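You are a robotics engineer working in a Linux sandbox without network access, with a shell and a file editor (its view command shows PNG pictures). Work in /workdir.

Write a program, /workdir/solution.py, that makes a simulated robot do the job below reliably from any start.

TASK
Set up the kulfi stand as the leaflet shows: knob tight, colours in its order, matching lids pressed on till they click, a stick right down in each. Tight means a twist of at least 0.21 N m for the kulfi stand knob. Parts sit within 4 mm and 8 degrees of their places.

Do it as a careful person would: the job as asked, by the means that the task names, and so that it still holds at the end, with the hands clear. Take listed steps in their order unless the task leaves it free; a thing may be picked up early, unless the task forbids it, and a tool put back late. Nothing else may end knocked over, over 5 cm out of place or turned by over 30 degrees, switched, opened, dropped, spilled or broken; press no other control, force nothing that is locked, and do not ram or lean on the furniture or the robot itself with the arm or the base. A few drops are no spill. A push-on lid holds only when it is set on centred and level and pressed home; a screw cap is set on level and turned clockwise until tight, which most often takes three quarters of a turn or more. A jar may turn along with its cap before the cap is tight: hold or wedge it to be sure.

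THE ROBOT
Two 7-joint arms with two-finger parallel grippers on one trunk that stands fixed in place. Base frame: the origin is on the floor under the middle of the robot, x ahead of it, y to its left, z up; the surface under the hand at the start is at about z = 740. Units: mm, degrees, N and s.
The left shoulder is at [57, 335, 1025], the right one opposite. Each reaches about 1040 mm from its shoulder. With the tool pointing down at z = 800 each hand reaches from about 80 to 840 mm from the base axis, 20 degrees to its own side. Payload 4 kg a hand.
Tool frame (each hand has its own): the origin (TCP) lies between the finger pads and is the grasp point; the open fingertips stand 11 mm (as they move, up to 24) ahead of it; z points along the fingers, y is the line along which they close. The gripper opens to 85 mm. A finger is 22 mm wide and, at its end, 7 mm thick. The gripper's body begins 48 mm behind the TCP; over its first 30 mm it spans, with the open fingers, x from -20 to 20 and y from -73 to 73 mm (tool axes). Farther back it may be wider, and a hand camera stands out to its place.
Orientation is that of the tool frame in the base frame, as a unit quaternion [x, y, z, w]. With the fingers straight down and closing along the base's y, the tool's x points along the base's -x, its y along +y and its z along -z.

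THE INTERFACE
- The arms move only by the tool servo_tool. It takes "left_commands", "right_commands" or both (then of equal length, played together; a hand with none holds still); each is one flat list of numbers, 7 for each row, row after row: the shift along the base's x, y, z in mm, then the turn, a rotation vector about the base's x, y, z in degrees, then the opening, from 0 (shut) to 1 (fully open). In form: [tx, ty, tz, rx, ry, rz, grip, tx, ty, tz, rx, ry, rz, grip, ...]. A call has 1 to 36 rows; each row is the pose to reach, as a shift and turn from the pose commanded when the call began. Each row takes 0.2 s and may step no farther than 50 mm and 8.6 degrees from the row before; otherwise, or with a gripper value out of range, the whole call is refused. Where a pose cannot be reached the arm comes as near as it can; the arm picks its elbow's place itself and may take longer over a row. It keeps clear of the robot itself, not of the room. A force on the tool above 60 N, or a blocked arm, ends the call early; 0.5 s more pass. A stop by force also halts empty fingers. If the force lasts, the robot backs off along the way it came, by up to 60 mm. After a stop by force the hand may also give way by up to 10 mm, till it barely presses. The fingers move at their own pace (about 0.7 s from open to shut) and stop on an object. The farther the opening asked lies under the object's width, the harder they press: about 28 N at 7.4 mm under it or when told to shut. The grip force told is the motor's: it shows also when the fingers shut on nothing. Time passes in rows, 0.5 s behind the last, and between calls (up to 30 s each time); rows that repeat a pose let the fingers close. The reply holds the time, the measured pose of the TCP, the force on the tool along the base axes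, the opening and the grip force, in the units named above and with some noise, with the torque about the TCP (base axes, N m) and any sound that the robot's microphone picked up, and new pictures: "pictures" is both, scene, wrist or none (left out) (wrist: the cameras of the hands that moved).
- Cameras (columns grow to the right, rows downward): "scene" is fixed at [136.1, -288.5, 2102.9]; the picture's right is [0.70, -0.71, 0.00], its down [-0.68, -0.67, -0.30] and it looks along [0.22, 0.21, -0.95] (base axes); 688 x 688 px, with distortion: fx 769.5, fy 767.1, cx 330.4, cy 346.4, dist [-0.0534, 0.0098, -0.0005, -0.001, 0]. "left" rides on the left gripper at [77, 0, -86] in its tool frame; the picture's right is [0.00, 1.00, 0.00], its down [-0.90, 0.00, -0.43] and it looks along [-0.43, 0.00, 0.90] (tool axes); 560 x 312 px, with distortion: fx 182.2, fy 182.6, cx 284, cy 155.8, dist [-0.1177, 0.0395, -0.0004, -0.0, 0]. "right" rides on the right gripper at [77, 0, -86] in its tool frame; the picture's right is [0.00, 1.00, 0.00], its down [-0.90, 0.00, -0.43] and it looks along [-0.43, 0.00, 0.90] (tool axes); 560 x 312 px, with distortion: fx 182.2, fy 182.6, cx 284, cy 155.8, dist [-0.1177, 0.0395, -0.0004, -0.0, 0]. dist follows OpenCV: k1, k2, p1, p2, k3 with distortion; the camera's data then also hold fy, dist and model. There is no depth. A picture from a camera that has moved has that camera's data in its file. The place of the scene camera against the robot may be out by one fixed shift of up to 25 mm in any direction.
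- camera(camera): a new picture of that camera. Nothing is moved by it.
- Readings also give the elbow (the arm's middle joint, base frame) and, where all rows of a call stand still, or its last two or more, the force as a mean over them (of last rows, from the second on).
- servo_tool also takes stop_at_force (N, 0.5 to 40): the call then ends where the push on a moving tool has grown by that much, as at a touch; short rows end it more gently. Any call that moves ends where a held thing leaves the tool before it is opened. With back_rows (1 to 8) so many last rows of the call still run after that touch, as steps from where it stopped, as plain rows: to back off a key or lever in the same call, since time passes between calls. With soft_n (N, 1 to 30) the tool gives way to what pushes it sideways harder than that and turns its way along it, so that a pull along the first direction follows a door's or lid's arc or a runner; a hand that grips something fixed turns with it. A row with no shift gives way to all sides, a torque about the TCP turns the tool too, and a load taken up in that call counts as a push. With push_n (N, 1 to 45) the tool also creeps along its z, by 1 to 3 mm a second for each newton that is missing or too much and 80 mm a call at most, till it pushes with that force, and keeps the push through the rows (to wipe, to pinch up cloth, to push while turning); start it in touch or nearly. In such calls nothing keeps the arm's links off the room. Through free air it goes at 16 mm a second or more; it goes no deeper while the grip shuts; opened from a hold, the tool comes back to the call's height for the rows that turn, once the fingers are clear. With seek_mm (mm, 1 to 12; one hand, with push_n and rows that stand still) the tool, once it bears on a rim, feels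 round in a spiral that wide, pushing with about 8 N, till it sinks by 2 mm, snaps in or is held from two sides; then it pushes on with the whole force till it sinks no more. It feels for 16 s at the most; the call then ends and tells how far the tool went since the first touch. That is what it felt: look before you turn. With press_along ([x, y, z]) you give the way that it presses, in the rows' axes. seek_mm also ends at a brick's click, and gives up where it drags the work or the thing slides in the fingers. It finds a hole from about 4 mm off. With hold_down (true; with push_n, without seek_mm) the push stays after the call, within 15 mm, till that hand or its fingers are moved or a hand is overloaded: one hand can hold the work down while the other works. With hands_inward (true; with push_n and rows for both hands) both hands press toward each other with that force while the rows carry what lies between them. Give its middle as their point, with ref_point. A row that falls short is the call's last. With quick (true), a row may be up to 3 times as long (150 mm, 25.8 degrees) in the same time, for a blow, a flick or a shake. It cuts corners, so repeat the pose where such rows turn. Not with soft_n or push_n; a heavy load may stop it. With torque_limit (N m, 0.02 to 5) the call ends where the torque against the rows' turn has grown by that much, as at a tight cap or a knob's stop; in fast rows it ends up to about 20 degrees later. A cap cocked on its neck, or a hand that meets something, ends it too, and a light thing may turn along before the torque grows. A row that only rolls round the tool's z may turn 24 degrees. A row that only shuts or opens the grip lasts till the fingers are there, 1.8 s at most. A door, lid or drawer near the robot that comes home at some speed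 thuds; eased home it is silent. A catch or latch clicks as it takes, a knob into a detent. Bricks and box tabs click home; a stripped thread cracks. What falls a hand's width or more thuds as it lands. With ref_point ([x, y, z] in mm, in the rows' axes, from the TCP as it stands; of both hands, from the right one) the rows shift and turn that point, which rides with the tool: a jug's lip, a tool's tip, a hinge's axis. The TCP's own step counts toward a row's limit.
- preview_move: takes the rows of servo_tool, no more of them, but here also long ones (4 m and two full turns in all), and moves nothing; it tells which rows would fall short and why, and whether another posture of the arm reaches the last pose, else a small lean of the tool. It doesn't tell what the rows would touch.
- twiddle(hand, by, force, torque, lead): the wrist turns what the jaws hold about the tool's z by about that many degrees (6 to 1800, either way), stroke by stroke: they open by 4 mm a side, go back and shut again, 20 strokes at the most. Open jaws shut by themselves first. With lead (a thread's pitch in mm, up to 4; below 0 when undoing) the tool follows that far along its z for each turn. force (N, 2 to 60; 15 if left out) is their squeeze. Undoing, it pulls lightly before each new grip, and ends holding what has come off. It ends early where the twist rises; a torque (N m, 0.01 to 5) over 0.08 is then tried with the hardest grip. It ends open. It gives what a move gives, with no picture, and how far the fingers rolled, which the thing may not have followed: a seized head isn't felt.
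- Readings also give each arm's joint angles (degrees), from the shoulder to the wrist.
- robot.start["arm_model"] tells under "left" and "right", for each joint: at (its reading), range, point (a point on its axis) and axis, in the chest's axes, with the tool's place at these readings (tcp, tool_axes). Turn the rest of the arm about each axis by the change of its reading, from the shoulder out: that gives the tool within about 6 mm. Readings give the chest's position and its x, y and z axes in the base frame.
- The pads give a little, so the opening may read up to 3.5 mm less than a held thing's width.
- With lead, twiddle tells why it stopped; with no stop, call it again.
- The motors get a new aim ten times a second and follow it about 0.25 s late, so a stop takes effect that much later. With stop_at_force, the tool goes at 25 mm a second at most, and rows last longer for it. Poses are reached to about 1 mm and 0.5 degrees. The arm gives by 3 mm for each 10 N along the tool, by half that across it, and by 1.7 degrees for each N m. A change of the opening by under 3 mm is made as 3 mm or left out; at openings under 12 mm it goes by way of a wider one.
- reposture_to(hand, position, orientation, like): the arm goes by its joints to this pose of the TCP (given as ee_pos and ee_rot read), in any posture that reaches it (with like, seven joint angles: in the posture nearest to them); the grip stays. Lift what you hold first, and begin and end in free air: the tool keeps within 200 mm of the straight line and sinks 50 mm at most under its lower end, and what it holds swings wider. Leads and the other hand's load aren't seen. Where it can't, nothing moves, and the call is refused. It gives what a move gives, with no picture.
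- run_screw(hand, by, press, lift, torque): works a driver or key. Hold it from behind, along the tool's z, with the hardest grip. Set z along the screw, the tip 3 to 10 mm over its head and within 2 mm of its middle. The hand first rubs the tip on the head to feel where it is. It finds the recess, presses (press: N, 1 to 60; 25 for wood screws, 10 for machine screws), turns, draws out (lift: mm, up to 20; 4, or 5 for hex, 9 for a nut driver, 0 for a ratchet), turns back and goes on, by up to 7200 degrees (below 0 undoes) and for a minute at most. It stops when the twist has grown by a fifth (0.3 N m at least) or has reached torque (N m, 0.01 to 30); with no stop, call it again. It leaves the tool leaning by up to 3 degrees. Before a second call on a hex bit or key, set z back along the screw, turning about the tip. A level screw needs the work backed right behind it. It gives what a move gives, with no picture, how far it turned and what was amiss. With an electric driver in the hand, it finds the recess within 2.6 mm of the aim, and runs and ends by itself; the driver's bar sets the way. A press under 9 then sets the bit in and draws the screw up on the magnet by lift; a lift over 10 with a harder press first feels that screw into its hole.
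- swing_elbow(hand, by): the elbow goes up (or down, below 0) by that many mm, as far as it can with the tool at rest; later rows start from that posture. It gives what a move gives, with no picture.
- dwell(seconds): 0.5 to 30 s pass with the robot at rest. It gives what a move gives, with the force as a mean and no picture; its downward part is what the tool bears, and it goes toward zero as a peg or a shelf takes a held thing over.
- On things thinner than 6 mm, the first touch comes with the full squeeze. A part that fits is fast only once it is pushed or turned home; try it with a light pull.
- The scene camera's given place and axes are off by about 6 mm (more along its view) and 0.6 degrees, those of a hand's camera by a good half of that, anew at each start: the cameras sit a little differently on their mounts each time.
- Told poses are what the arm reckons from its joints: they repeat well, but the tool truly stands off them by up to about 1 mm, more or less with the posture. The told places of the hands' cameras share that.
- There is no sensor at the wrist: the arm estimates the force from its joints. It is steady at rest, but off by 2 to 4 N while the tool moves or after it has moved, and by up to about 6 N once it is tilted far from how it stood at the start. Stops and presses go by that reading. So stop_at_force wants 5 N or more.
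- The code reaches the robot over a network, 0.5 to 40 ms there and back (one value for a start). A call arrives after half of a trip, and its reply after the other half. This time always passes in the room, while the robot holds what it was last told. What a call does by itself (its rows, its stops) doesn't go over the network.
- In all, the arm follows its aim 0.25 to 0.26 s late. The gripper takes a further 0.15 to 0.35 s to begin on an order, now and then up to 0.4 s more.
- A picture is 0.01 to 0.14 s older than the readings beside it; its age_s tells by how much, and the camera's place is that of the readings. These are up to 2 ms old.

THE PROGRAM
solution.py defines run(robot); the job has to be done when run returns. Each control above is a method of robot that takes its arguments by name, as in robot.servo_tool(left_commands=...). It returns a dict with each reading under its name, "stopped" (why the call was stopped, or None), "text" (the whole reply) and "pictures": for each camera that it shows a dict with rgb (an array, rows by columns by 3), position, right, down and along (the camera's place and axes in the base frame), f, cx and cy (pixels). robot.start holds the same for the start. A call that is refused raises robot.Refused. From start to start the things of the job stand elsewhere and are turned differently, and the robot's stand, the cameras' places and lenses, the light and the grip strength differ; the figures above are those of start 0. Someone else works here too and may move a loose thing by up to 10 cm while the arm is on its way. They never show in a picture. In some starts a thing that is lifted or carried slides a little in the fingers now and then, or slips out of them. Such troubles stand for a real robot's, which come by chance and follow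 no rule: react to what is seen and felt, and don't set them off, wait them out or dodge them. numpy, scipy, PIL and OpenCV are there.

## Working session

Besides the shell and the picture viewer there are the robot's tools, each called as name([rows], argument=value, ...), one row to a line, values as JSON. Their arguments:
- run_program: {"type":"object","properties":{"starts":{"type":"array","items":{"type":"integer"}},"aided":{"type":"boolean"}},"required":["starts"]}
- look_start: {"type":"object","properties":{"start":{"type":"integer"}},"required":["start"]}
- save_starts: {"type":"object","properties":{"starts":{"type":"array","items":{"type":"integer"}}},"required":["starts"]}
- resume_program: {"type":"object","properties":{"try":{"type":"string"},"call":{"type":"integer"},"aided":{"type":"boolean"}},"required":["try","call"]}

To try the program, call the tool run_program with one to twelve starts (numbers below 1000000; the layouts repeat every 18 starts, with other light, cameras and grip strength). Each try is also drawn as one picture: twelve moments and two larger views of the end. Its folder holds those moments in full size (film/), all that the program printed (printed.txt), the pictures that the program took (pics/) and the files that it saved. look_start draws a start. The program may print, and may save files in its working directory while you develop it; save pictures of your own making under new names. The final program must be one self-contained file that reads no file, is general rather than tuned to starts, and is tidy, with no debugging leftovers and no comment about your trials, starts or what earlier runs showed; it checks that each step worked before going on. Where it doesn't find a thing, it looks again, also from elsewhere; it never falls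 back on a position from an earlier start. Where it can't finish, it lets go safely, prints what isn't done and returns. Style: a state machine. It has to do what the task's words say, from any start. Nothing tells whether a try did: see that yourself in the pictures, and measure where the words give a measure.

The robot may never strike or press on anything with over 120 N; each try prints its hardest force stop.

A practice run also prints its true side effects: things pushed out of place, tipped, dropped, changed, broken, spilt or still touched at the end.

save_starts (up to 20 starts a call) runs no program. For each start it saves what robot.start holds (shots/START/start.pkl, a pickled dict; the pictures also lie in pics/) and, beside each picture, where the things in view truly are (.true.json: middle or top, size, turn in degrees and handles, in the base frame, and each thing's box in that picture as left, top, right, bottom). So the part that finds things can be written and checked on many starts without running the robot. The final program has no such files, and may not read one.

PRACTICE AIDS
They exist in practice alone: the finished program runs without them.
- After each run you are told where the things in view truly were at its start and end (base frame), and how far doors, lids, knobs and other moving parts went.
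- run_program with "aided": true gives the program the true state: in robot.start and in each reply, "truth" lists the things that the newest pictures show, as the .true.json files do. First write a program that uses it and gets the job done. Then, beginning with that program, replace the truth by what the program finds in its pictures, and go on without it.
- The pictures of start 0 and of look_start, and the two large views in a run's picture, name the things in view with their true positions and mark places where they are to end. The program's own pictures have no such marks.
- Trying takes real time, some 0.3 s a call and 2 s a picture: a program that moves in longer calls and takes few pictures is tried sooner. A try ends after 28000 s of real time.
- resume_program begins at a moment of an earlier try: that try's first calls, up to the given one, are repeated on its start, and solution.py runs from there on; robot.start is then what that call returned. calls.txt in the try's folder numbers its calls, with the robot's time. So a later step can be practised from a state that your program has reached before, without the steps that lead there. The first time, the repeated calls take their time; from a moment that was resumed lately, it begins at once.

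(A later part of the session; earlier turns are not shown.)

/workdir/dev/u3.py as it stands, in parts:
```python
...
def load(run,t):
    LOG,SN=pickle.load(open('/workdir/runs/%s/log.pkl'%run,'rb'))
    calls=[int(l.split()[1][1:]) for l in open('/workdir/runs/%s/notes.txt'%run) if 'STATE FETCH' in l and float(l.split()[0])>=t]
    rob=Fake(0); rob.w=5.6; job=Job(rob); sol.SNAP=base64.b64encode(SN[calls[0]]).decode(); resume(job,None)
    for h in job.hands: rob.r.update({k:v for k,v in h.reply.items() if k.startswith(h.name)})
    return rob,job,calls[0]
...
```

run_program(starts=[73,74,75,76,77,78,79,80,81,82])

```text
start 73: the program ran to its end; ended at 822 s after 556 calls; force stops 0; side effects: none; picture: runs/031_start73/film.png
truly, at the start (base frame, mm): kulfi stand middle [576.0, 39.0, 780.0], turned -95.0 degrees; holed kulfi plate middle [674.0, 365.0, 748.0], turned 9.0 degrees; filled kulfi mould middle [487.0, 317.0, 782.0], turned -163.0 degrees; kulfi stick middle [720.0, -71.0, 813.0], turned -76.0 degrees; filled kulfi mould middle [779.0, 57.0, 782.0], turned -166.0 degrees; kulfi stick middle [732.0, -110.0, 813.0], turned -76.0 degrees; filled kulfi mould middle [420.0, 312.0, 782.0], turned -169.0 degrees; kulfi stick middle [740.0, -149.0, 813.0], turned -76.0 degrees; filled kulfi mould middle [440.0, 404.0, 782.0], turned -18.0 degrees; kulfi stick middle [752.0, -187.0, 813.0], turned -76.0 degrees; filled kulfi mould middle [521.0, 201.0, 782.0], turned -128.0 degrees; kulfi stick middle [761.0, -226.0, 813.0], turned -76.0 degrees; filled kulfi mould middle [434.0, 164.0, 782.0], turned -3.0 degrees; kulfi stick middle [770.0, -265.0, 813.0], turned -76.0 degrees; kulfi stand knob middle [408.0, -47.0, 753.0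], turned -126.0 degrees; kulfi mould lid middle [448.0, -268.0, 749.0], turned -164.0 degrees
truly, at the end (base frame, mm): kulfi stand middle [578.0, 37.0, 780.0], turned -97.0 degrees; holed kulfi plate middle [578.0, 37.0, 800.0], turned 22.0 degrees; filled kulfi mould middle [587.0, 98.0, 790.0], turned 172.0 degrees; kulfi stick middle [635.0, 60.0, 829.0], turned -77.0 degrees; filled kulfi mould middle [530.0, 76.0, 790.0], turned -97.0 degrees; kulfi stick middle [587.0, 98.0, 829.0], turned -67.0 degrees; filled kulfi mould middle [521.0, 14.0, 790.0], turned -169.0 degrees; kulfi stick middle [627.0, -1.0, 829.0], turned -78.0 degrees; filled kulfi mould middle [569.0, -24.0, 790.0], turned -28.0 degrees; kulfi stick middle [531.0, 76.0, 829.0], turned -75.0 degrees; filled kulfi mould middle [628.0, -1.0, 790.0], turned -158.0 degrees; kulfi stick middle [569.0, -24.0, 829.0], turned -76.0 degrees; filled kulfi mould middle [636.0, 60.0, 790.0], turned -7.0 degrees; kulfi stick middle [521.0, 14.0, 829.0], turned -75.0 degrees; kulfi stand knob middle [578.0, 37.0, 821.0], turned -159.0 degrees; kulfi mould lid middle [569.0, -24.0, 833.0], turned 179.0 degrees
the kulfi stand is set up

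start 74: the program ran to its end; ended at 826 s after 545 calls; force stops 0; side effects: none; picture: runs/031_start74/film.png
truly, at the start (base frame, mm): kulfi stand middle [603.0, -18.0, 780.0], turned -90.0 degrees; holed kulfi plate middle [718.0, 204.0, 748.0], turned 176.0 degrees; filled kulfi mould middle [414.0, 174.0, 782.0], turned -176.0 degrees; kulfi stick middle [681.0, -160.0, 813.0], turned -72.0 degrees; filled kulfi mould middle [533.0, 205.0, 782.0], turned -89.0 degrees; kulfi stick middle [696.0, -198.0, 813.0], turned -72.0 degrees; filled kulfi mould middle [491.0, 385.0, 782.0], turned -24.0 degrees; kulfi stick middle [706.0, -236.0, 813.0], turned -72.0 degrees; filled kulfi mould middle [464.0, 72.0, 782.0], turned 143.0 degrees; kulfi stick middle [720.0, -274.0, 813.0], turned -72.0 degrees; filled kulfi mould middle [418.0, -80.0, 782.0], turned 93.0 degrees; kulfi stick middle [733.0, -312.0, 813.0], turned -72.0 degrees; filled kulfi mould middle [387.0, -215.0, 782.0], turned -147.0 degrees; kulfi stick middle [743.0, -350.0, 813.0], turned -72.0 degrees; kulfi stand knob middle [475.0, -99.0, 753.0], turned -80.0 degrees; kulfi mould lid middle [450.0, -313.0, 749.0], turned -73.0 degrees
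truly, at the end (base frame, mm): kulfi stand middle [606.0, -15.0, 780.0], turned -105.0 degrees; holed kulfi plate middle [606.0, -15.0, 800.0], turned 135.0 degrees; filled kulfi mould middle [590.0, -75.0, 790.0], turned -175.0 degrees; kulfi stick middle [665.0, 0.0, 829.0], turned -63.0 degrees; filled kulfi mould middle [563.0, 29.0, 790.0], turned -89.0 degrees; kulfi stick middle [623.0, 45.0, 829.0], turned -58.0 degrees; filled kulfi mould middle [547.0, -31.0, 790.0], turned -103.0 degrees; kulfi stick middle [649.0, -60.0, 829.0], turned -70.0 degrees; filled kulfi mould middle [623.0, 45.0, 790.0], turned 145.0 degrees; kulfi stick middle [563.0, 29.0, 829.0], turned -67.0 degrees; filled kulfi mould middle [649.0, -60.0, 790.0], turned 91.0 degrees; kulfi stick middle [590.0, -75.0, 829.0], turned -69.0 degrees; filled kulfi mould middle [666.0, 0.0, 790.0], turned -128.0 degrees; kulfi stick middle [547.0, -30.0, 829.0], turned -71.0 degrees; kulfi stand knob middle [606.0, -15.0, 821.0], turned -124.0 degrees; kulfi mould lid middle [623.0, 45.0, 833.0], turned 0.0 degrees
the kulfi stand is set up

start 75: the program ran to its end; ended at 803 s after 528 calls; force stops 0; side effects: none; picture: runs/031_start75/film.png
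truly, at the start (base frame, mm): kulfi stand middle [512.0, -76.0, 780.0], turned -92.0 degrees; holed kulfi plate middle [566.0, 153.0, 748.0], turned -75.0 degrees; filled kulfi mould middle [355.0, 80.0, 782.0], turned -106.0 degrees; kulfi stick middle [617.0, -269.0, 813.0], turned -86.0 degrees; filled kulfi mould middle [314.0, -60.0, 782.0], turned 16.0 degrees; kulfi stick middle [621.0, -309.0, 813.0], turned -86.0 degrees; filled kulfi mould middle [473.0, 308.0, 782.0], turned 93.0 degrees; kulfi stick middle [623.0, -349.0, 813.0], turned -86.0 degrees; filled kulfi mould middle [406.0, 164.0, 782.0], turned 86.0 degrees; kulfi stick middle [628.0, -389.0, 813.0], turned -86.0 degrees; filled kulfi mould middle [360.0, 285.0, 782.0], turned 90.0 degrees; kulfi stick middle [631.0, -429.0, 813.0], turned -86.0 degrees; filled kulfi mould middle [339.0, 181.0, 782.0], turned 96.0 degrees; kulfi stick middle [632.0, -468.0, 813.0], turned -86.0 degrees; kulfi stand knob middle [380.0, -175.0, 753.0], turned 11.0 degrees; kulfi mould lid middle [412.0, -453.0, 749.0], turned -14.0 degrees
truly, at the end (base frame, mm): kulfi stand middle [515.0, -79.0, 780.0], turned -93.0 degrees; holed kulfi plate middle [515.0, -78.0, 800.0], turned -92.0 degrees; filled kulfi mould middle [516.0, -17.0, 790.0], turned -105.0 degrees; kulfi stick middle [569.0, -50.0, 829.0], turned -87.0 degrees; filled kulfi mould middle [566.0, -112.0, 790.0], turned 16.0 degrees; kulfi stick middle [516.0, -17.0, 829.0], turned -84.0 degrees; filled kulfi mould middle [460.0, -107.0, 790.0], turned 33.0 degrees; kulfi stick middle [566.0, -112.0, 829.0], turned -84.0 degrees; filled kulfi mould middle [512.0, -140.0, 790.0], turned 103.0 degrees; kulfi stick middle [462.0, -45.0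, 829.0], turned -84.0 degrees; filled kulfi mould middle [462.0, -46.0, 790.0], turned 85.0 degrees; kulfi stick middle [512.0, -140.0, 829.0], turned -84.0 degrees; filled kulfi mould middle [569.0, -50.0, 790.0], turned 86.0 degrees; kulfi stick middle [460.0, -107.0, 829.0], turned -86.0 degrees; kulfi stand knob middle [515.0, -79.0, 821.0], turned -22.0 degrees; kulfi mould lid middle [512.0, -140.0, 833.0], turned 16.0 degrees
the kulfi stand is set up

start 76: the program ran to its end; ended at 796 s after 544 calls; force stops 0; side effects: none; picture: runs/031_start76/film.png
truly, at the start (base frame, mm): kulfi stand middle [566.0, 57.0, 780.0], turned -84.0 degrees; holed kulfi plate middle [716.0, 323.0, 748.0], turned -38.0 degrees; filled kulfi mould middle [456.0, 209.0, 782.0], turned -80.0 degrees; kulfi stick middle [742.0, -158.0, 813.0], turned -122.0 degrees; filled kulfi mould middle [444.0, 273.0, 782.0], turned 86.0 degrees; kulfi stick middle [721.0, -193.0, 813.0], turned -122.0 degrees; filled kulfi mould middle [358.0, 373.0, 782.0], turned 147.0 degrees; kulfi stick middle [699.0, -225.0, 813.0], turned -122.0 degrees; filled kulfi mould middle [434.0, 417.0, 782.0], turned 85.0 degrees; kulfi stick middle [679.0, -261.0, 813.0], turned -122.0 degrees; filled kulfi mould middle [476.0, 346.0, 782.0], turned -22.0 degrees; kulfi stick middle [657.0, -294.0, 813.0], turned -122.0 degrees; filled kulfi mould middle [352.0, 41.0, 782.0], turned 93.0 degrees; kulfi stick middle [635.0, -327.0, 813.0], turned -122.0 degrees; kulfi stand knob middle [385.0, 101.0, 753.0], turned -20.0 degrees; kulfi mould lid middle [396.0, -304.0, 749.0], turned -110.0 degrees
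truly, at the end (base frame, mm): kulfi stand middle [568.0, 57.0, 780.0], turned -88.0 degrees; holed kulfi plate middle [568.0, 56.0, 800.0], turned -28.0 degrees; filled kulfi mould middle [565.0, 118.0, 790.0], turned -83.0 degrees; kulfi stick middle [621.0, 89.0, 829.0], turned -121.0 degrees; filled kulfi mould middle [623.0, 27.0, 790.0], turned 66.0 degrees; kulfi stick middle [565.0, 117.0, 829.0], turned -122.0 degrees; filled kulfi mould middle [516.0, 23.0, 790.0], turned 76.0 degrees; kulfi stick middle [623.0, 27.0, 829.0], turned -120.0 degrees; filled kulfi mould middle [570.0, -6.0, 790.0], turned 73.0 degrees; kulfi stick middle [514.0, 85.0, 829.0], turned -116.0 degrees; filled kulfi mould middle [514.0, 85.0, 790.0], turned -20.0 degrees; kulfi stick middle [570.0, -6.0, 829.0], turned -114.0 degrees; filled kulfi mould middle [621.0, 90.0, 790.0], turned 119.0 degrees; kulfi stick middle [516.0, 22.0, 829.0], turned -122.0 degrees; kulfi stand knob middle [568.0, 57.0, 821.0], turned -31.0 degrees; kulfi mould lid middle [570.0, -6.0, 833.0], turned -106.0 degrees
the kulfi stand is set up

start 77: the program ran to its end; ended at 845 s after 560 calls; force stops 0; side effects: none; picture: runs/031_start77/film.png
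truly, at the start (base frame, mm): kulfi stand middle [446.0, 80.0, 780.0], turned -91.0 degrees; holed kulfi plate middle [568.0, 344.0, 748.0], turned 172.0 degrees; filled kulfi mould middle [321.0, 328.0, 782.0], turned 3.0 degrees; kulfi stick middle [599.0, -1.0, 813.0], turned -81.0 degrees; filled kulfi mould middle [398.0, 469.0, 782.0], turned 118.0 degrees; kulfi stick middle [607.0, -41.0, 813.0], turned -81.0 degrees; filled kulfi mould middle [389.0, 353.0, 782.0], turned 88.0 degrees; kulfi stick middle [611.0, -80.0, 813.0], turned -81.0 degrees; filled kulfi mould middle [246.0, 326.0, 782.0], turned -90.0 degrees; kulfi stick middle [619.0, -120.0, 813.0], turned -81.0 degrees; filled kulfi mould middle [380.0, 241.0, 782.0], turned -56.0 degrees; kulfi stick middle [625.0, -159.0, 813.0], turned -81.0 degrees; filled kulfi mould middle [273.0, 188.0, 782.0], turned -136.0 degrees; kulfi stick middle [630.0, -199.0, 813.0], turned -81.0 degrees; kulfi stand knob middle [264.0, 117.0, 753.0], turned 157.0 degrees; kulfi mould lid middle [301.0, -275.0, 749.0], turned 122.0 degrees
truly, at the end (base frame, mm): kulfi stand middle [446.0, 80.0, 780.0], turned -88.0 degrees; holed kulfi plate middle [447.0, 79.0, 800.0], turned -149.0 degrees; filled kulfi mould middle [446.0, 141.0, 790.0], turned -37.0 degrees; kulfi stick middle [499.0, 111.0, 829.0], turned -76.0 degrees; filled kulfi mould middle [392.0, 109.0, 790.0], turned 157.0 degrees; kulfi stick middle [446.0, 141.0, 829.0], turned -88.0 degrees; filled kulfi mould middle [394.0, 47.0, 790.0], turned 83.0 degrees; kulfi stick middle [501.0, 49.0, 829.0], turned -86.0 degrees; filled kulfi mould middle [448.0, 18.0, 790.0], turned -36.0 degrees; kulfi stick middle [393.0, 108.0, 829.0],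 turned -85.0 degrees; filled kulfi mould middle [501.0, 49.0, 790.0], turned -55.0 degrees; kulfi stick middle [447.0, 18.0, 829.0], turned -82.0 degrees; kulfi stick middle [394.0, 46.0, 829.0], turned -81.0 degrees; kulfi stand knob middle [446.0, 80.0, 821.0], turned 131.0 degrees; kulfi mould lid middle [448.0, 18.0, 833.0], turned 108.0 degrees; kulfi mould lid middle [501.0, 49.0, 833.0], turned -26.0 degrees
the kulfi stand is set up

start 78: the program ran to its end; ended at 785 s after 534 calls; force stops 0; side effects: none; picture: runs/031_start78/film.png
truly, at the start (base frame, mm): kulfi stand middle [563.0, -74.0, 780.0], turned -94.0 degrees; holed kulfi plate middle [613.0, 226.0, 748.0], turned -136.0 degrees; filled kulfi mould middle [355.0, -76.0, 782.0], turned -96.0 degrees; kulfi stick middle [675.0, -219.0, 813.0], turned -74.0 degrees; filled kulfi mould middle [398.0, 149.0, 782.0], turned 69.0 degrees; kulfi stick middle [688.0, -258.0, 813.0], turned -74.0 degrees; filled kulfi mould middle [378.0, 235.0, 782.0], turned -11.0 degrees; kulfi stick middle [697.0, -296.0, 813.0], turned -74.0 degrees; filled kulfi mould middle [444.0, 217.0, 782.0], turned -90.0 degrees; kulfi stick middle [710.0, -335.0, 813.0], turned -74.0 degrees; filled kulfi mould middle [415.0, 51.0, 782.0], turned -109.0 degrees; kulfi stick middle [720.0, -374.0, 813.0], turned -74.0 degrees; filled kulfi mould middle [569.0, 59.0, 782.0], turned -89.0 degrees; kulfi stick middle [729.0, -412.0, 813.0], turned -74.0 degrees; kulfi stand knob middle [421.0, -93.0, 753.0], turned -143.0 degrees; kulfi mould lid middle [398.0, -400.0, 749.0], turned 105.0 degrees
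truly, at the end (base frame, mm): kulfi stand middle [565.0, -74.0, 780.0], turned -101.0 degrees; holed kulfi plate middle [565.0, -74.0, 800.0], turned -160.0 degrees; filled kulfi mould middle [576.0, -13.0, 790.0], turned -38.0 degrees; kulfi stick middle [623.0, -54.0, 829.0], turned -62.0 degrees; filled kulfi mould middle [518.0, -33.0, 790.0], turned 28.0 degrees; kulfi stick middle [575.0, -13.0, 829.0], turned -72.0 degrees; filled kulfi mould middle [507.0, -95.0, 790.0], turned -56.0 degrees; kulfi stick middle [611.0, -114.0, 829.0], turned -60.0 degrees; filled kulfi mould middle [554.0, -134.0, 790.0], turned -94.0 degrees; kulfi stick middle [518.0, -33.0, 829.0], turned -73.0 degrees; filled kulfi mould middle [611.0, -114.0, 790.0], turned -108.0 degrees; kulfi stick middle [553.0, -135.0, 829.0], turned -74.0 degrees; filled kulfi mould middle [623.0, -54.0, 790.0], turned -91.0 degrees; kulfi stick middle [507.0, -95.0, 829.0], turned -85.0 degrees; kulfi stand knob middle [565.0, -74.0, 821.0], turned -175.0 degrees; kulfi mould lid middle [554.0, -135.0, 834.0], turned 100.0 degrees
the kulfi stand is set up

start 79: the program ran to its end; ended at 831 s after 553 calls; force stops 0; side effects: none; picture: runs/031_start79/film.png
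truly, at the start (base frame, mm): kulfi stand middle [625.0, 29.0, 780.0], turned -91.0 degrees; holed kulfi plate middle [698.0, 335.0, 748.0], turned 84.0 degrees; filled kulfi mould middle [408.0, 106.0, 782.0], turned 22.0 degrees; kulfi stick middle [697.0, -132.0, 813.0], turned -61.0 degrees; filled kulfi mould middle [563.0, 414.0, 782.0], turned -180.0 degrees; kulfi stick middle [718.0, -167.0, 813.0], turned -61.0 degrees; filled kulfi mould middle [431.0, 184.0, 782.0], turned -113.0 degrees; kulfi stick middle [736.0, -202.0, 813.0], turned -61.0 degrees; filled kulfi mould middle [431.0, 341.0, 782.0], turned 163.0 degrees; kulfi stick middle [757.0, -237.0, 813.0], turned -61.0 degrees; filled kulfi mould middle [439.0, 269.0, 782.0], turned 39.0 degrees; kulfi stick middle [776.0, -271.0, 813.0], turned -61.0 degrees; filled kulfi mould middle [573.0, 170.0, 782.0], turned -83.0 degrees; kulfi stick middle [794.0, -307.0, 813.0], turned -61.0 degrees; kulfi stand knob middle [420.0, -4.0, 753.0], turned 107.0 degrees; kulfi mould lid middle [485.0, -274.0, 749.0], turned -58.0 degrees
truly, at the end (base frame, mm): kulfi stand middle [627.0, 27.0, 780.0], turned -95.0 degrees; holed kulfi plate middle [628.0, 27.0, 800.0], turned 84.0 degrees; filled kulfi mould middle [634.0, 89.0, 790.0], turned 8.0 degrees; kulfi stick middle [684.0, 52.0, 829.0], turned -49.0 degrees; filled kulfi mould middle [578.0, 63.0, 790.0], turned -141.0 degrees; kulfi stick middle [633.0, 89.0, 829.0], turned -50.0 degrees; filled kulfi mould middle [571.0, 1.0, 790.0], turned -114.0 degrees; kulfi stick middle [678.0, -9.0, 829.0], turned -50.0 degrees; filled kulfi mould middle [621.0, -35.0, 790.0], turned 164.0 degrees; kulfi stick middle [578.0, 62.0, 829.0], turned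 -62.0 degrees; filled kulfi mould middle [678.0, -10.0, 790.0], turned 19.0 degrees; kulfi stick middle [621.0, -36.0, 829.0], turned -59.0 degrees; filled kulfi mould middle [684.0, 52.0, 790.0], turned -83.0 degrees; kulfi stick middle [571.0, 1.0, 829.0], turned -63.0 degrees; kulfi stand knob middle [627.0, 27.0, 821.0], turned 77.0 degrees; kulfi mould lid middle [621.0, -35.0, 833.0], turned 4.0 degrees
the kulfi stand is set up

start 80: the program ran to its end; ended at 831 s after 563 calls; force stops 0; side effects: none; picture: runs/031_start80/film.png
truly, at the start (base frame, mm): kulfi stand middle [620.0, -20.0, 780.0], turned -90.0 degrees; holed kulfi plate middle [701.0, 201.0, 748.0], turned -100.0 degrees; filled kulfi mould middle [462.0, 66.0, 782.0], turned -111.0 degrees; kulfi stick middle [727.0, -224.0, 813.0], turned -100.0 degrees; filled kulfi mould middle [440.0, 377.0, 782.0], turned -133.0 degrees; kulfi stick middle [722.0, -264.0, 813.0], turned -100.0 degrees; filled kulfi mould middle [468.0, 263.0, 782.0], turned 5.0 degrees; kulfi stick middle [714.0, -303.0, 813.0], turned -100.0 degrees; filled kulfi mould middle [555.0, 401.0, 782.0], turned -20.0 degrees; kulfi stick middle [709.0, -343.0, 813.0], turned -100.0 degrees; filled kulfi mould middle [473.0, -18.0, 782.0], turned 103.0 degrees; kulfi stick middle [702.0, -382.0, 813.0], turned -100.0 degrees; filled kulfi mould middle [446.0, 187.0, 782.0], turned 82.0 degrees; kulfi stick middle [694.0, -421.0, 813.0], turned -100.0 degrees; kulfi stand knob middle [407.0, -31.0, 753.0], turned -86.0 degrees; kulfi mould lid middle [423.0, -366.0, 749.0], turned 15.0 degrees
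truly, at the end (base frame, mm): kulfi stand middle [622.0, -18.0, 780.0], turned -93.0 degrees; holed kulfi plate middle [622.0, -18.0, 800.0], turned -92.0 degrees; filled kulfi mould middle [624.0, 44.0, 790.0], turned -112.0 degrees; kulfi stick middle [678.0, 11.0, 829.0], turned -93.0 degrees; filled kulfi mould middle [570.0, 15.0, 790.0], turned -134.0 degrees; kulfi stick middle [623.0, 43.0, 829.0], turned -82.0 degrees; filled kulfi mould middle [567.0, -47.0, 790.0], turned -43.0 degrees; kulfi stick middle [674.0, -52.0, 829.0], turned -91.0 degrees; filled kulfi mould middle [620.0, -80.0, 790.0], turned 1.0 degrees; kulfi stick middle [570.0, 14.0, 829.0], turned -101.0 degrees; filled kulfi mould middle [674.0, -51.0, 790.0], turned 85.0 degrees; kulfi stick middle [619.0, -80.0, 829.0], turned -104.0 degrees; filled kulfi mould middle [677.0, 11.0, 790.0], turned 105.0 degrees; kulfi stick middle [566.0, -47.0, 829.0], turned -99.0 degrees; kulfi stand knob middle [622.0, -18.0, 821.0], turned -112.0 degrees; kulfi mould lid middle [620.0, -80.0, 834.0], turned -89.0 degrees
the kulfi stand is set up

start 81: the program ran to its end; ended at 774 s after 522 calls; force stops 0; side effects: none; picture: runs/031_start81/film.png
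truly, at the start (base frame, mm): kulfi stand middle [542.0, -35.0, 780.0], turned -82.0 degrees; holed kulfi plate middle [614.0, 256.0, 748.0], turned -86.0 degrees; filled kulfi mould middle [381.0, -57.0, 782.0], turned -129.0 degrees; kulfi stick middle [607.0, -204.0, 813.0], turned -79.0 degrees; filled kulfi mould middle [415.0, 114.0, 782.0], turned -22.0 degrees; kulfi stick middle [617.0, -243.0, 813.0], turned -79.0 degrees; filled kulfi mould middle [433.0, 187.0, 782.0], turned 27.0 degrees; kulfi stick middle [623.0, -282.0, 813.0], turned -79.0 degrees; filled kulfi mould middle [324.0, 99.0, 782.0], turned -40.0 degrees; kulfi stick middle [632.0, -321.0, 813.0], turned -79.0 degrees; filled kulfi mould middle [342.0, 219.0, 782.0], turned -24.0 degrees; kulfi stick middle [640.0, -361.0, 813.0], turned -79.0 degrees; filled kulfi mould middle [337.0, 312.0, 782.0], turned 170.0 degrees; kulfi stick middle [646.0, -400.0, 813.0], turned -79.0 degrees; kulfi stand knob middle [343.0, -144.0, 753.0], turned -52.0 degrees; kulfi mould lid middle [501.0, -453.0, 749.0], turned -127.0 degrees
truly, at the end (base frame, mm): kulfi stand middle [545.0, -35.0, 780.0], turned -96.0 degrees; holed kulfi plate middle [546.0, -35.0, 800.0], turned -96.0 degrees; filled kulfi mould middle [552.0, 27.0, 790.0], turned -126.0 degrees; kulfi stick middle [601.0, -10.0, 829.0], turned -79.0 degrees; filled kulfi mould middle [596.0, -72.0, 790.0], turned -4.0 degrees; kulfi stick middle [551.0, 27.0, 829.0], turned -78.0 degrees; filled kulfi mould middle [602.0, -10.0, 790.0], turned 24.0 degrees; kulfi stick middle [595.0, -72.0, 829.0], turned -78.0 degrees; filled kulfi mould middle [539.0, -97.0, 790.0], turned -71.0 degrees; kulfi stick middle [495.0, 1.0,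 829.0], turned -78.0 degrees; filled kulfi mould middle [495.0, 1.0, 790.0], turned -23.0 degrees; kulfi stick middle [539.0, -97.0, 829.0], turned -76.0 degrees; filled kulfi mould middle [489.0, -61.0, 790.0], turned 108.0 degrees; kulfi stick middle [488.0, -61.0, 829.0], turned -79.0 degrees; kulfi stand knob middle [545.0, -35.0, 821.0], turned -95.0 degrees; kulfi mould lid middle [539.0, -97.0, 833.0], turned -117.0 degrees
the kulfi stand is set up

start 82: the program ran to its end; ended at 828 s after 542 calls; force stops 0; side effects: none; picture: runs/031_start82/film.png
truly, at the start (base frame, mm): kulfi stand middle [562.0, -52.0, 780.0], turned -89.0 degrees; holed kulfi plate middle [675.0, 164.0, 748.0], turned -92.0 degrees; filled kulfi mould middle [354.0, 19.0, 782.0], turned -90.0 degrees; kulfi stick middle [643.0, -259.0, 813.0], turned -81.0 degrees; filled kulfi mould middle [502.0, 133.0, 782.0], turned -103.0 degrees; kulfi stick middle [651.0, -299.0, 813.0], turned -81.0 degrees; filled kulfi mould middle [488.0, 240.0, 782.0], turned 144.0 degrees; kulfi stick middle [656.0, -338.0, 813.0], turned -81.0 degrees; filled kulfi mould middle [462.0, 318.0, 782.0], turned -13.0 degrees; kulfi stick middle [664.0, -378.0, 813.0], turned -81.0 degrees; filled kulfi mould middle [397.0, -94.0, 782.0], turned -116.0 degrees; kulfi stick middle [670.0, -417.0, 813.0], turned -81.0 degrees; filled kulfi mould middle [431.0, 148.0, 782.0], turned 30.0 degrees; kulfi stick middle [675.0, -456.0, 813.0], turned -81.0 degrees; kulfi stand knob middle [420.0, 9.0, 753.0], turned -14.0 degrees; kulfi mould lid middle [384.0, -388.0, 749.0], turned 53.0 degrees
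truly, at the end (base frame, mm): kulfi stand middle [565.0, -52.0, 780.0], turned -89.0 degrees; holed kulfi plate middle [565.0, -52.0, 800.0], turned -88.0 degrees; filled kulfi mould middle [563.0, 10.0, 790.0], turned -90.0 degrees; kulfi stick middle [617.0, -19.0, 829.0], turned -81.0 degrees; filled kulfi mould middle [510.0, -23.0, 790.0], turned -126.0 degrees; kulfi stick middle [619.0, -81.0, 829.0], turned -77.0 degrees; filled kulfi mould middle [512.0, -85.0, 790.0], turned 89.0 degrees; kulfi stick middle [563.0, 9.0, 829.0], turned -77.0 degrees; filled kulfi mould middle [566.0, -113.0, 790.0], turned -52.0 degrees; kulfi stick middle [566.0, -114.0, 829.0], turned -78.0 degrees; filled kulfi mould middle [620.0, -81.0, 790.0], turned -136.0 degrees; kulfi stick middle [510.0, -23.0, 829.0], turned -76.0 degrees; filled kulfi mould middle [618.0, -19.0, 790.0], turned 50.0 degrees; kulfi stick middle [512.0, -85.0, 829.0], turned -81.0 degrees; kulfi stand knob middle [565.0, -52.0, 821.0], turned -39.0 degrees; kulfi mould lid middle [566.0, -113.0, 833.0], turned 64.0 degrees
the kulfi stand is set up
```

```bash
cd /workdir/runs/031_start73; ls; ls film | head -20; ls pics | wc -l; ls pics | tail -8; sed -n 60,110p calls.txt | cut -c1-220; cat printed.txt
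```

```text
calls.txt
film
film.png
pics
printed.txt
solution.py
00_0s.png
01_38s.png
02_68s.png
03_102s.png
04_130s.png
05_196s.png
06_253s.png
07_358s.png
08_449s.png
09_618s.png
10_727s.png
11_822s.png
218
582_right.json
582_right.png
597_left.json
597_left.png
600_left.json
600_left.png
604_left.json
604_left.png
60 104.2 s preview_move
61 107.8 s servo_tool
62 107.8 s camera
63 111.8 s servo_tool
64 112.6 s reposture_to
65 112.6 s preview_move
66 116.8 s servo_tool
67 116.8 s camera
68 118.1 s servo_tool
69 118.1 s camera
70 119.1 s servo_tool
71 121.4 s servo_tool
72 123.2 s servo_tool
73 125.5 s servo_tool
74 125.6 s preview_move
75 127.7 s servo_tool
76 127.7 s camera
77 129.3 s servo_tool
78 130.2 s servo_tool
79 130.2 s camera
80 131.2 s servo_tool
81 133.2 s servo_tool
82 134.2 s servo_tool
83 135.6 s servo_tool
84 139.5 s servo_tool
85 141.6 s servo_tool
86 142.7 s servo_tool
87 143.4 s servo_tool
88 149.1 s servo_tool
89 150.6 s servo_tool
90 155.4 s servo_tool
91 156.5 s servo_tool
92 157.2 s servo_tool
93 162.5 s servo_tool
94 164.0 s servo_tool
95 168.9 s servo_tool
96 170.2 s servo_tool
97 170.9 s servo_tool
98 175.8 s servo_tool
99 177.3 s servo_tool
100 182.3 s servo_tool
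101 183.6 s servo_tool
102 184.3 s servo_tool
103 189.2 s servo_tool
104 190.8 s servo_tool
105 195.7 s servo_tool
106 197.5 s servo_tool
107 198.2 s servo_tool
108 203.1 s servo_tool
109 204.7 s servo_tool
110 209.7 s servo_tool
the kulfi stand is set up
```

View /workdir/runs/031_start73/film.png

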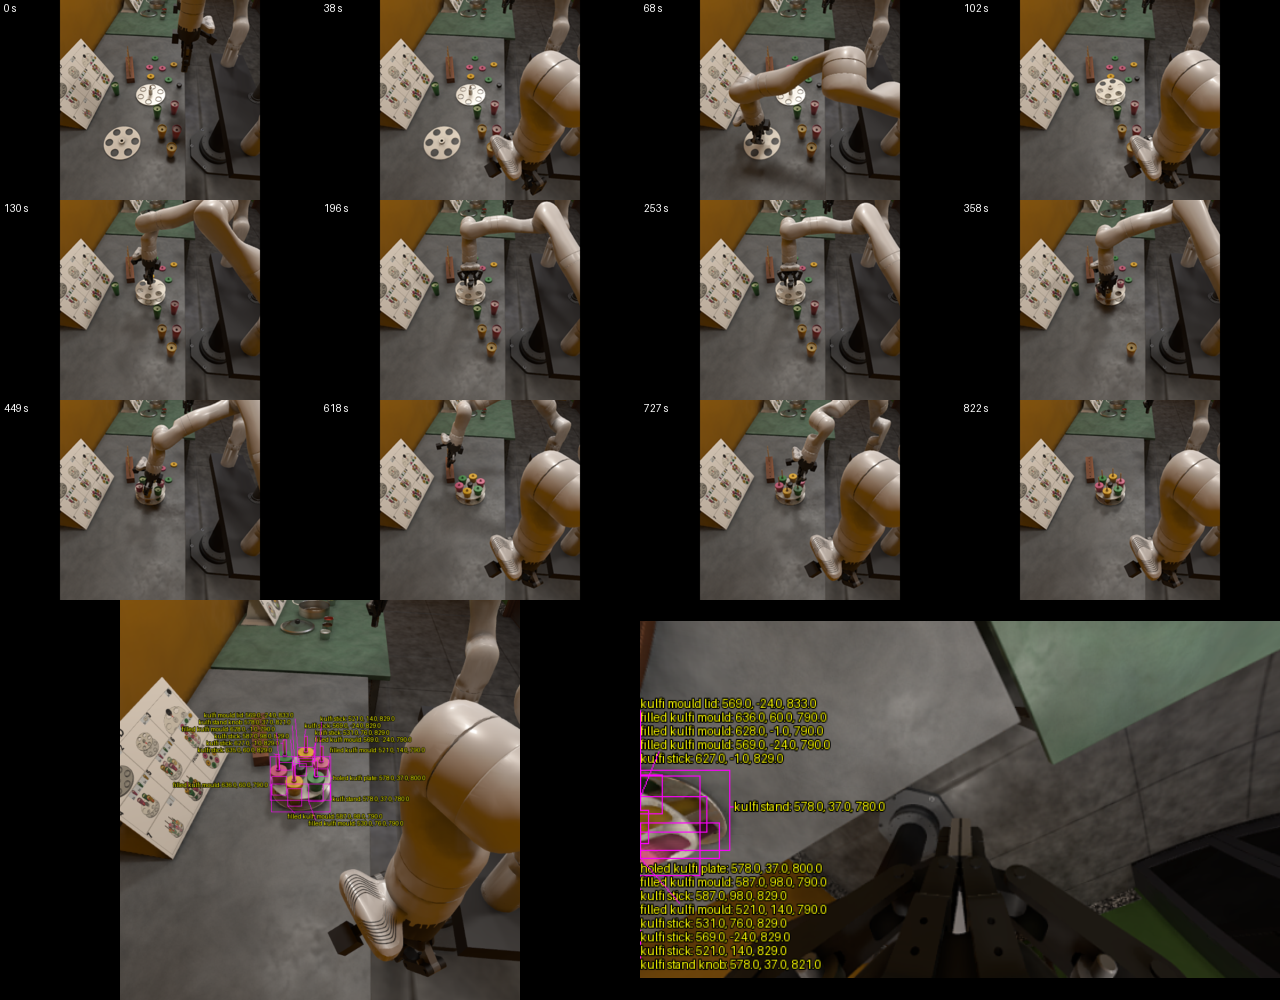

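```bash
cd /workdir/dev; ls ../runs/031_start73/pics | head -24 | tr '\n' ' '; cat ../runs/031_start73/pics/604_left.json; cat > chk.py <<'E'
import sys,glob,json,re,os,numpy as np,cv2
def cam(f):
    j=json.load(open(f[:-4]+'.json')); return j
def proj(j,P):
    R=np.array([j['right'],j['down'],j['along']]); L=(P-np.array(j['position']))@R.T
    x,y=L[...,0]/L[...,2],L[...,1]/L[...,2]; r2=x*x+y*y; k=j['dist']; rad=1+r2*(k[0]+r2*k[1])
    return np.stack([x*rad*j.get('f',j.get('fx'))+j['cx'],y*rad*j['fy']+j['cy']],-1).astype(np.float32)
def warp(f,P):
    im=cv2.imread(f); return cv2.remap(im,proj(cam(f),P),None,cv2.INTER_CUBIC)
tiles=[]
for spec in sys.argv[2:]:
    run,x,y=spec.split(','); x,y=float(x),float(y)
    d='../runs/'+run; pics=sorted(glob.glob(d+'/pics/*.png'),key=lambda f:int(os.path.basename(f).split('_')[0]))
    wr=[f for f in pics if 'scene' not in f and not os.path.basename(f).startswith('000')]
    u,v=np.meshgrid(np.linspace(110,-110,240),np.linspace(110,-110,240))
    top=np.stack([x+v,y+u,0*u+835],-1)
    best=min(wr[-3:],key=lambda f:np.hypot(*(np.array(cam(f)['position'][:2])-(x,y))))
    a=warp(best,top)
    u,h=np.meshgrid(np.linspace(260,-260,400),np.linspace(290,-22,240))
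    face=np.stack([x+250+0.355*h,y+u,740+h],-1)
    c=[f for f in wr[:10] if cam(f)['position'][2]>1050]
    lf=min(c,key=lambda f:abs(cam(f)['position'][1]-y))
    b=warp(lf,face)
    t=np.hstack([b,a]); cv2.putText(t,run[4:],(4,16),0,0.55,(255,255,0),2); tiles.append(t)
if len(tiles)%2: tiles.append(0*tiles[0])
cv2.imwrite(sys.argv[1],np.vstack([np.hstack(tiles[i:i+2]) for i in range(0,len(tiles),2)]))
E
python chk.py /tmp/chk031.png 031_start73,578,37 031_start74,606,-15 031_start75,515,-79 031_start76,568,57 031_start77,446,80 031_start78,565,-74 031_start79,627,27 031_start80,622,-18 031_start81,545,-35 031_start82,565,-52
```

```text
000_left.json 000_left.png 000_right.json 000_right.png 000_scene.json 000_scene.png 005_scene.json 005_scene.png 007_right.json 007_right.png 009_right.json 009_right.png 013_right.json 013_right.png 015_right.json 015_right.png 018_right.json 018_right.png 023_left.json 023_left.png 025_left.json 025_left.png 029_left.json 029_left.png {"position": [506.9, -19.4, 1056.4], "right": [0.6442, -0.7649, 0.0005], "down": [-0.7648, -0.6442, 0.0078], "along": [-0.0057, -0.0054, -1.0], "f": 182.2, "cx": 284.0, "cy": 155.8, "fy": 182.6, "dist": [-0.1177, 0.0395, -0.0004, -0.0, 0], "model": "radial", "age_s": 0.074}
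```

View /tmp/chk031.png

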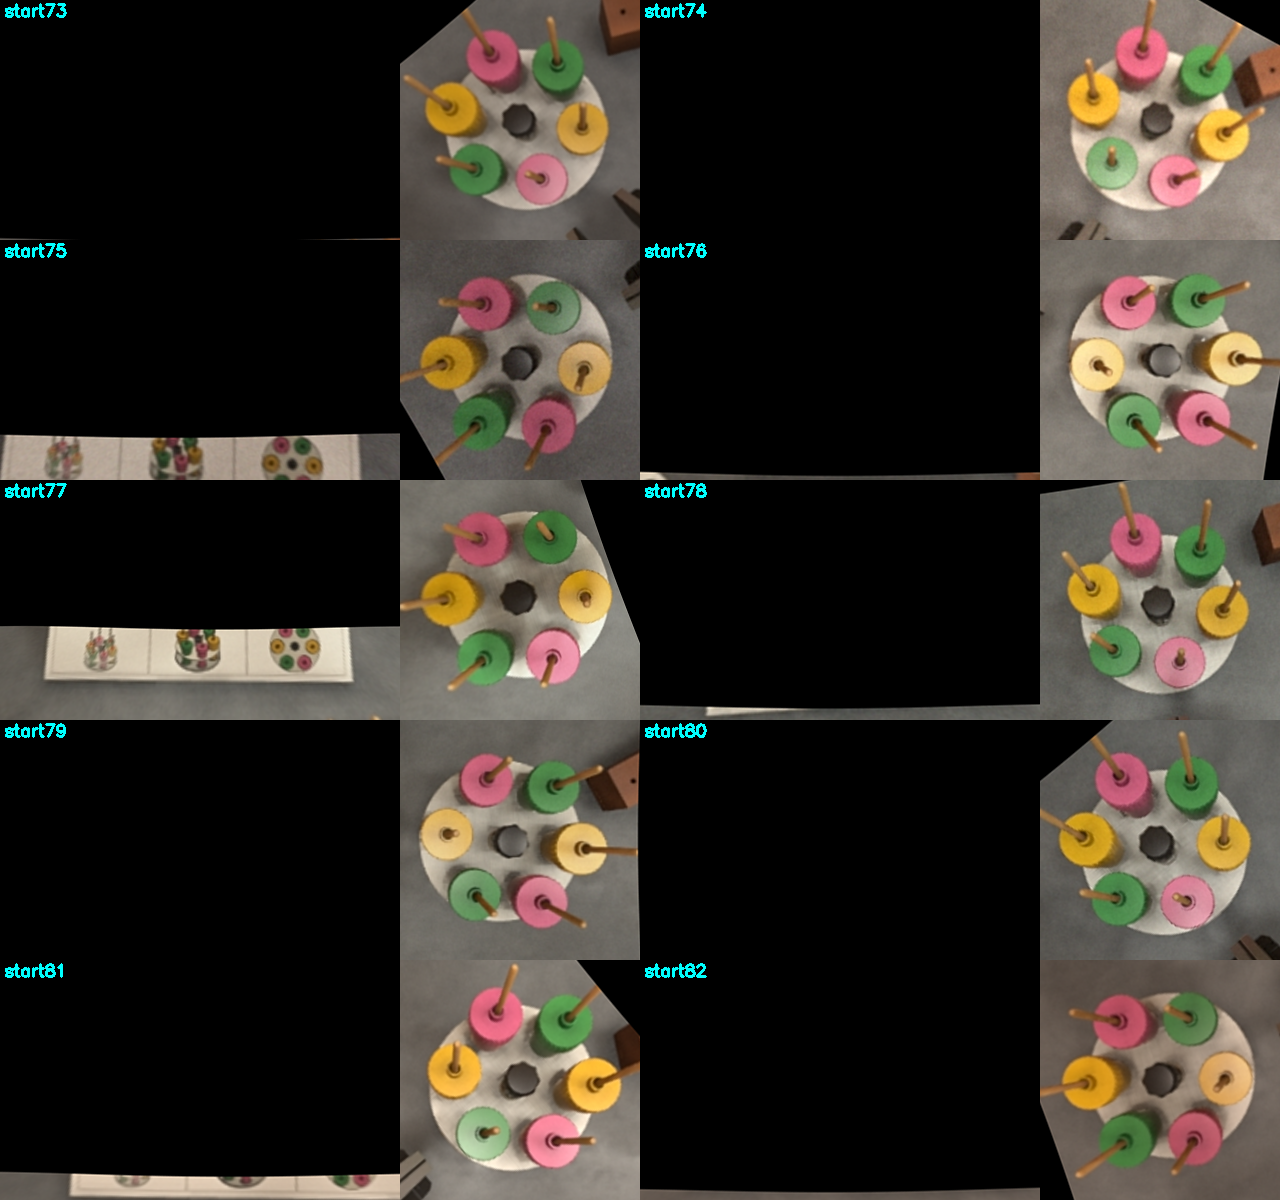

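```bash
cd /workdir/dev; python - <<'E'
s=open('chk.py').read()
s=s.replace("b=warp(lf,face)","b=warp([f for f in pics if 'scene' in f][1],face)")
open('chk.py','w').write(s)
E
python chk.py /tmp/chk031.png 031_start73,578,37 031_start74,606,-15 031_start75,515,-79 031_start76,568,57 031_start77,446,80 031_start78,565,-74 031_start79,627,27 031_start80,622,-18 031_start81,545,-35 031_start82,565,-52; for r in ../runs/031_*; do echo $r $(wc -l < $r/printed.txt) $(ls $r/pics/*scene.png | wc -l); done
```

```text
../runs/031_start73 1 2
../runs/031_start74 1 2
../runs/031_start75 1 2
../runs/031_start76 1 2
../runs/031_start77 1 2
../runs/031_start78 1 2
../runs/031_start79 1 2
../runs/031_start80 1 2
../runs/031_start81 1 2
../runs/031_start82 1 2
```

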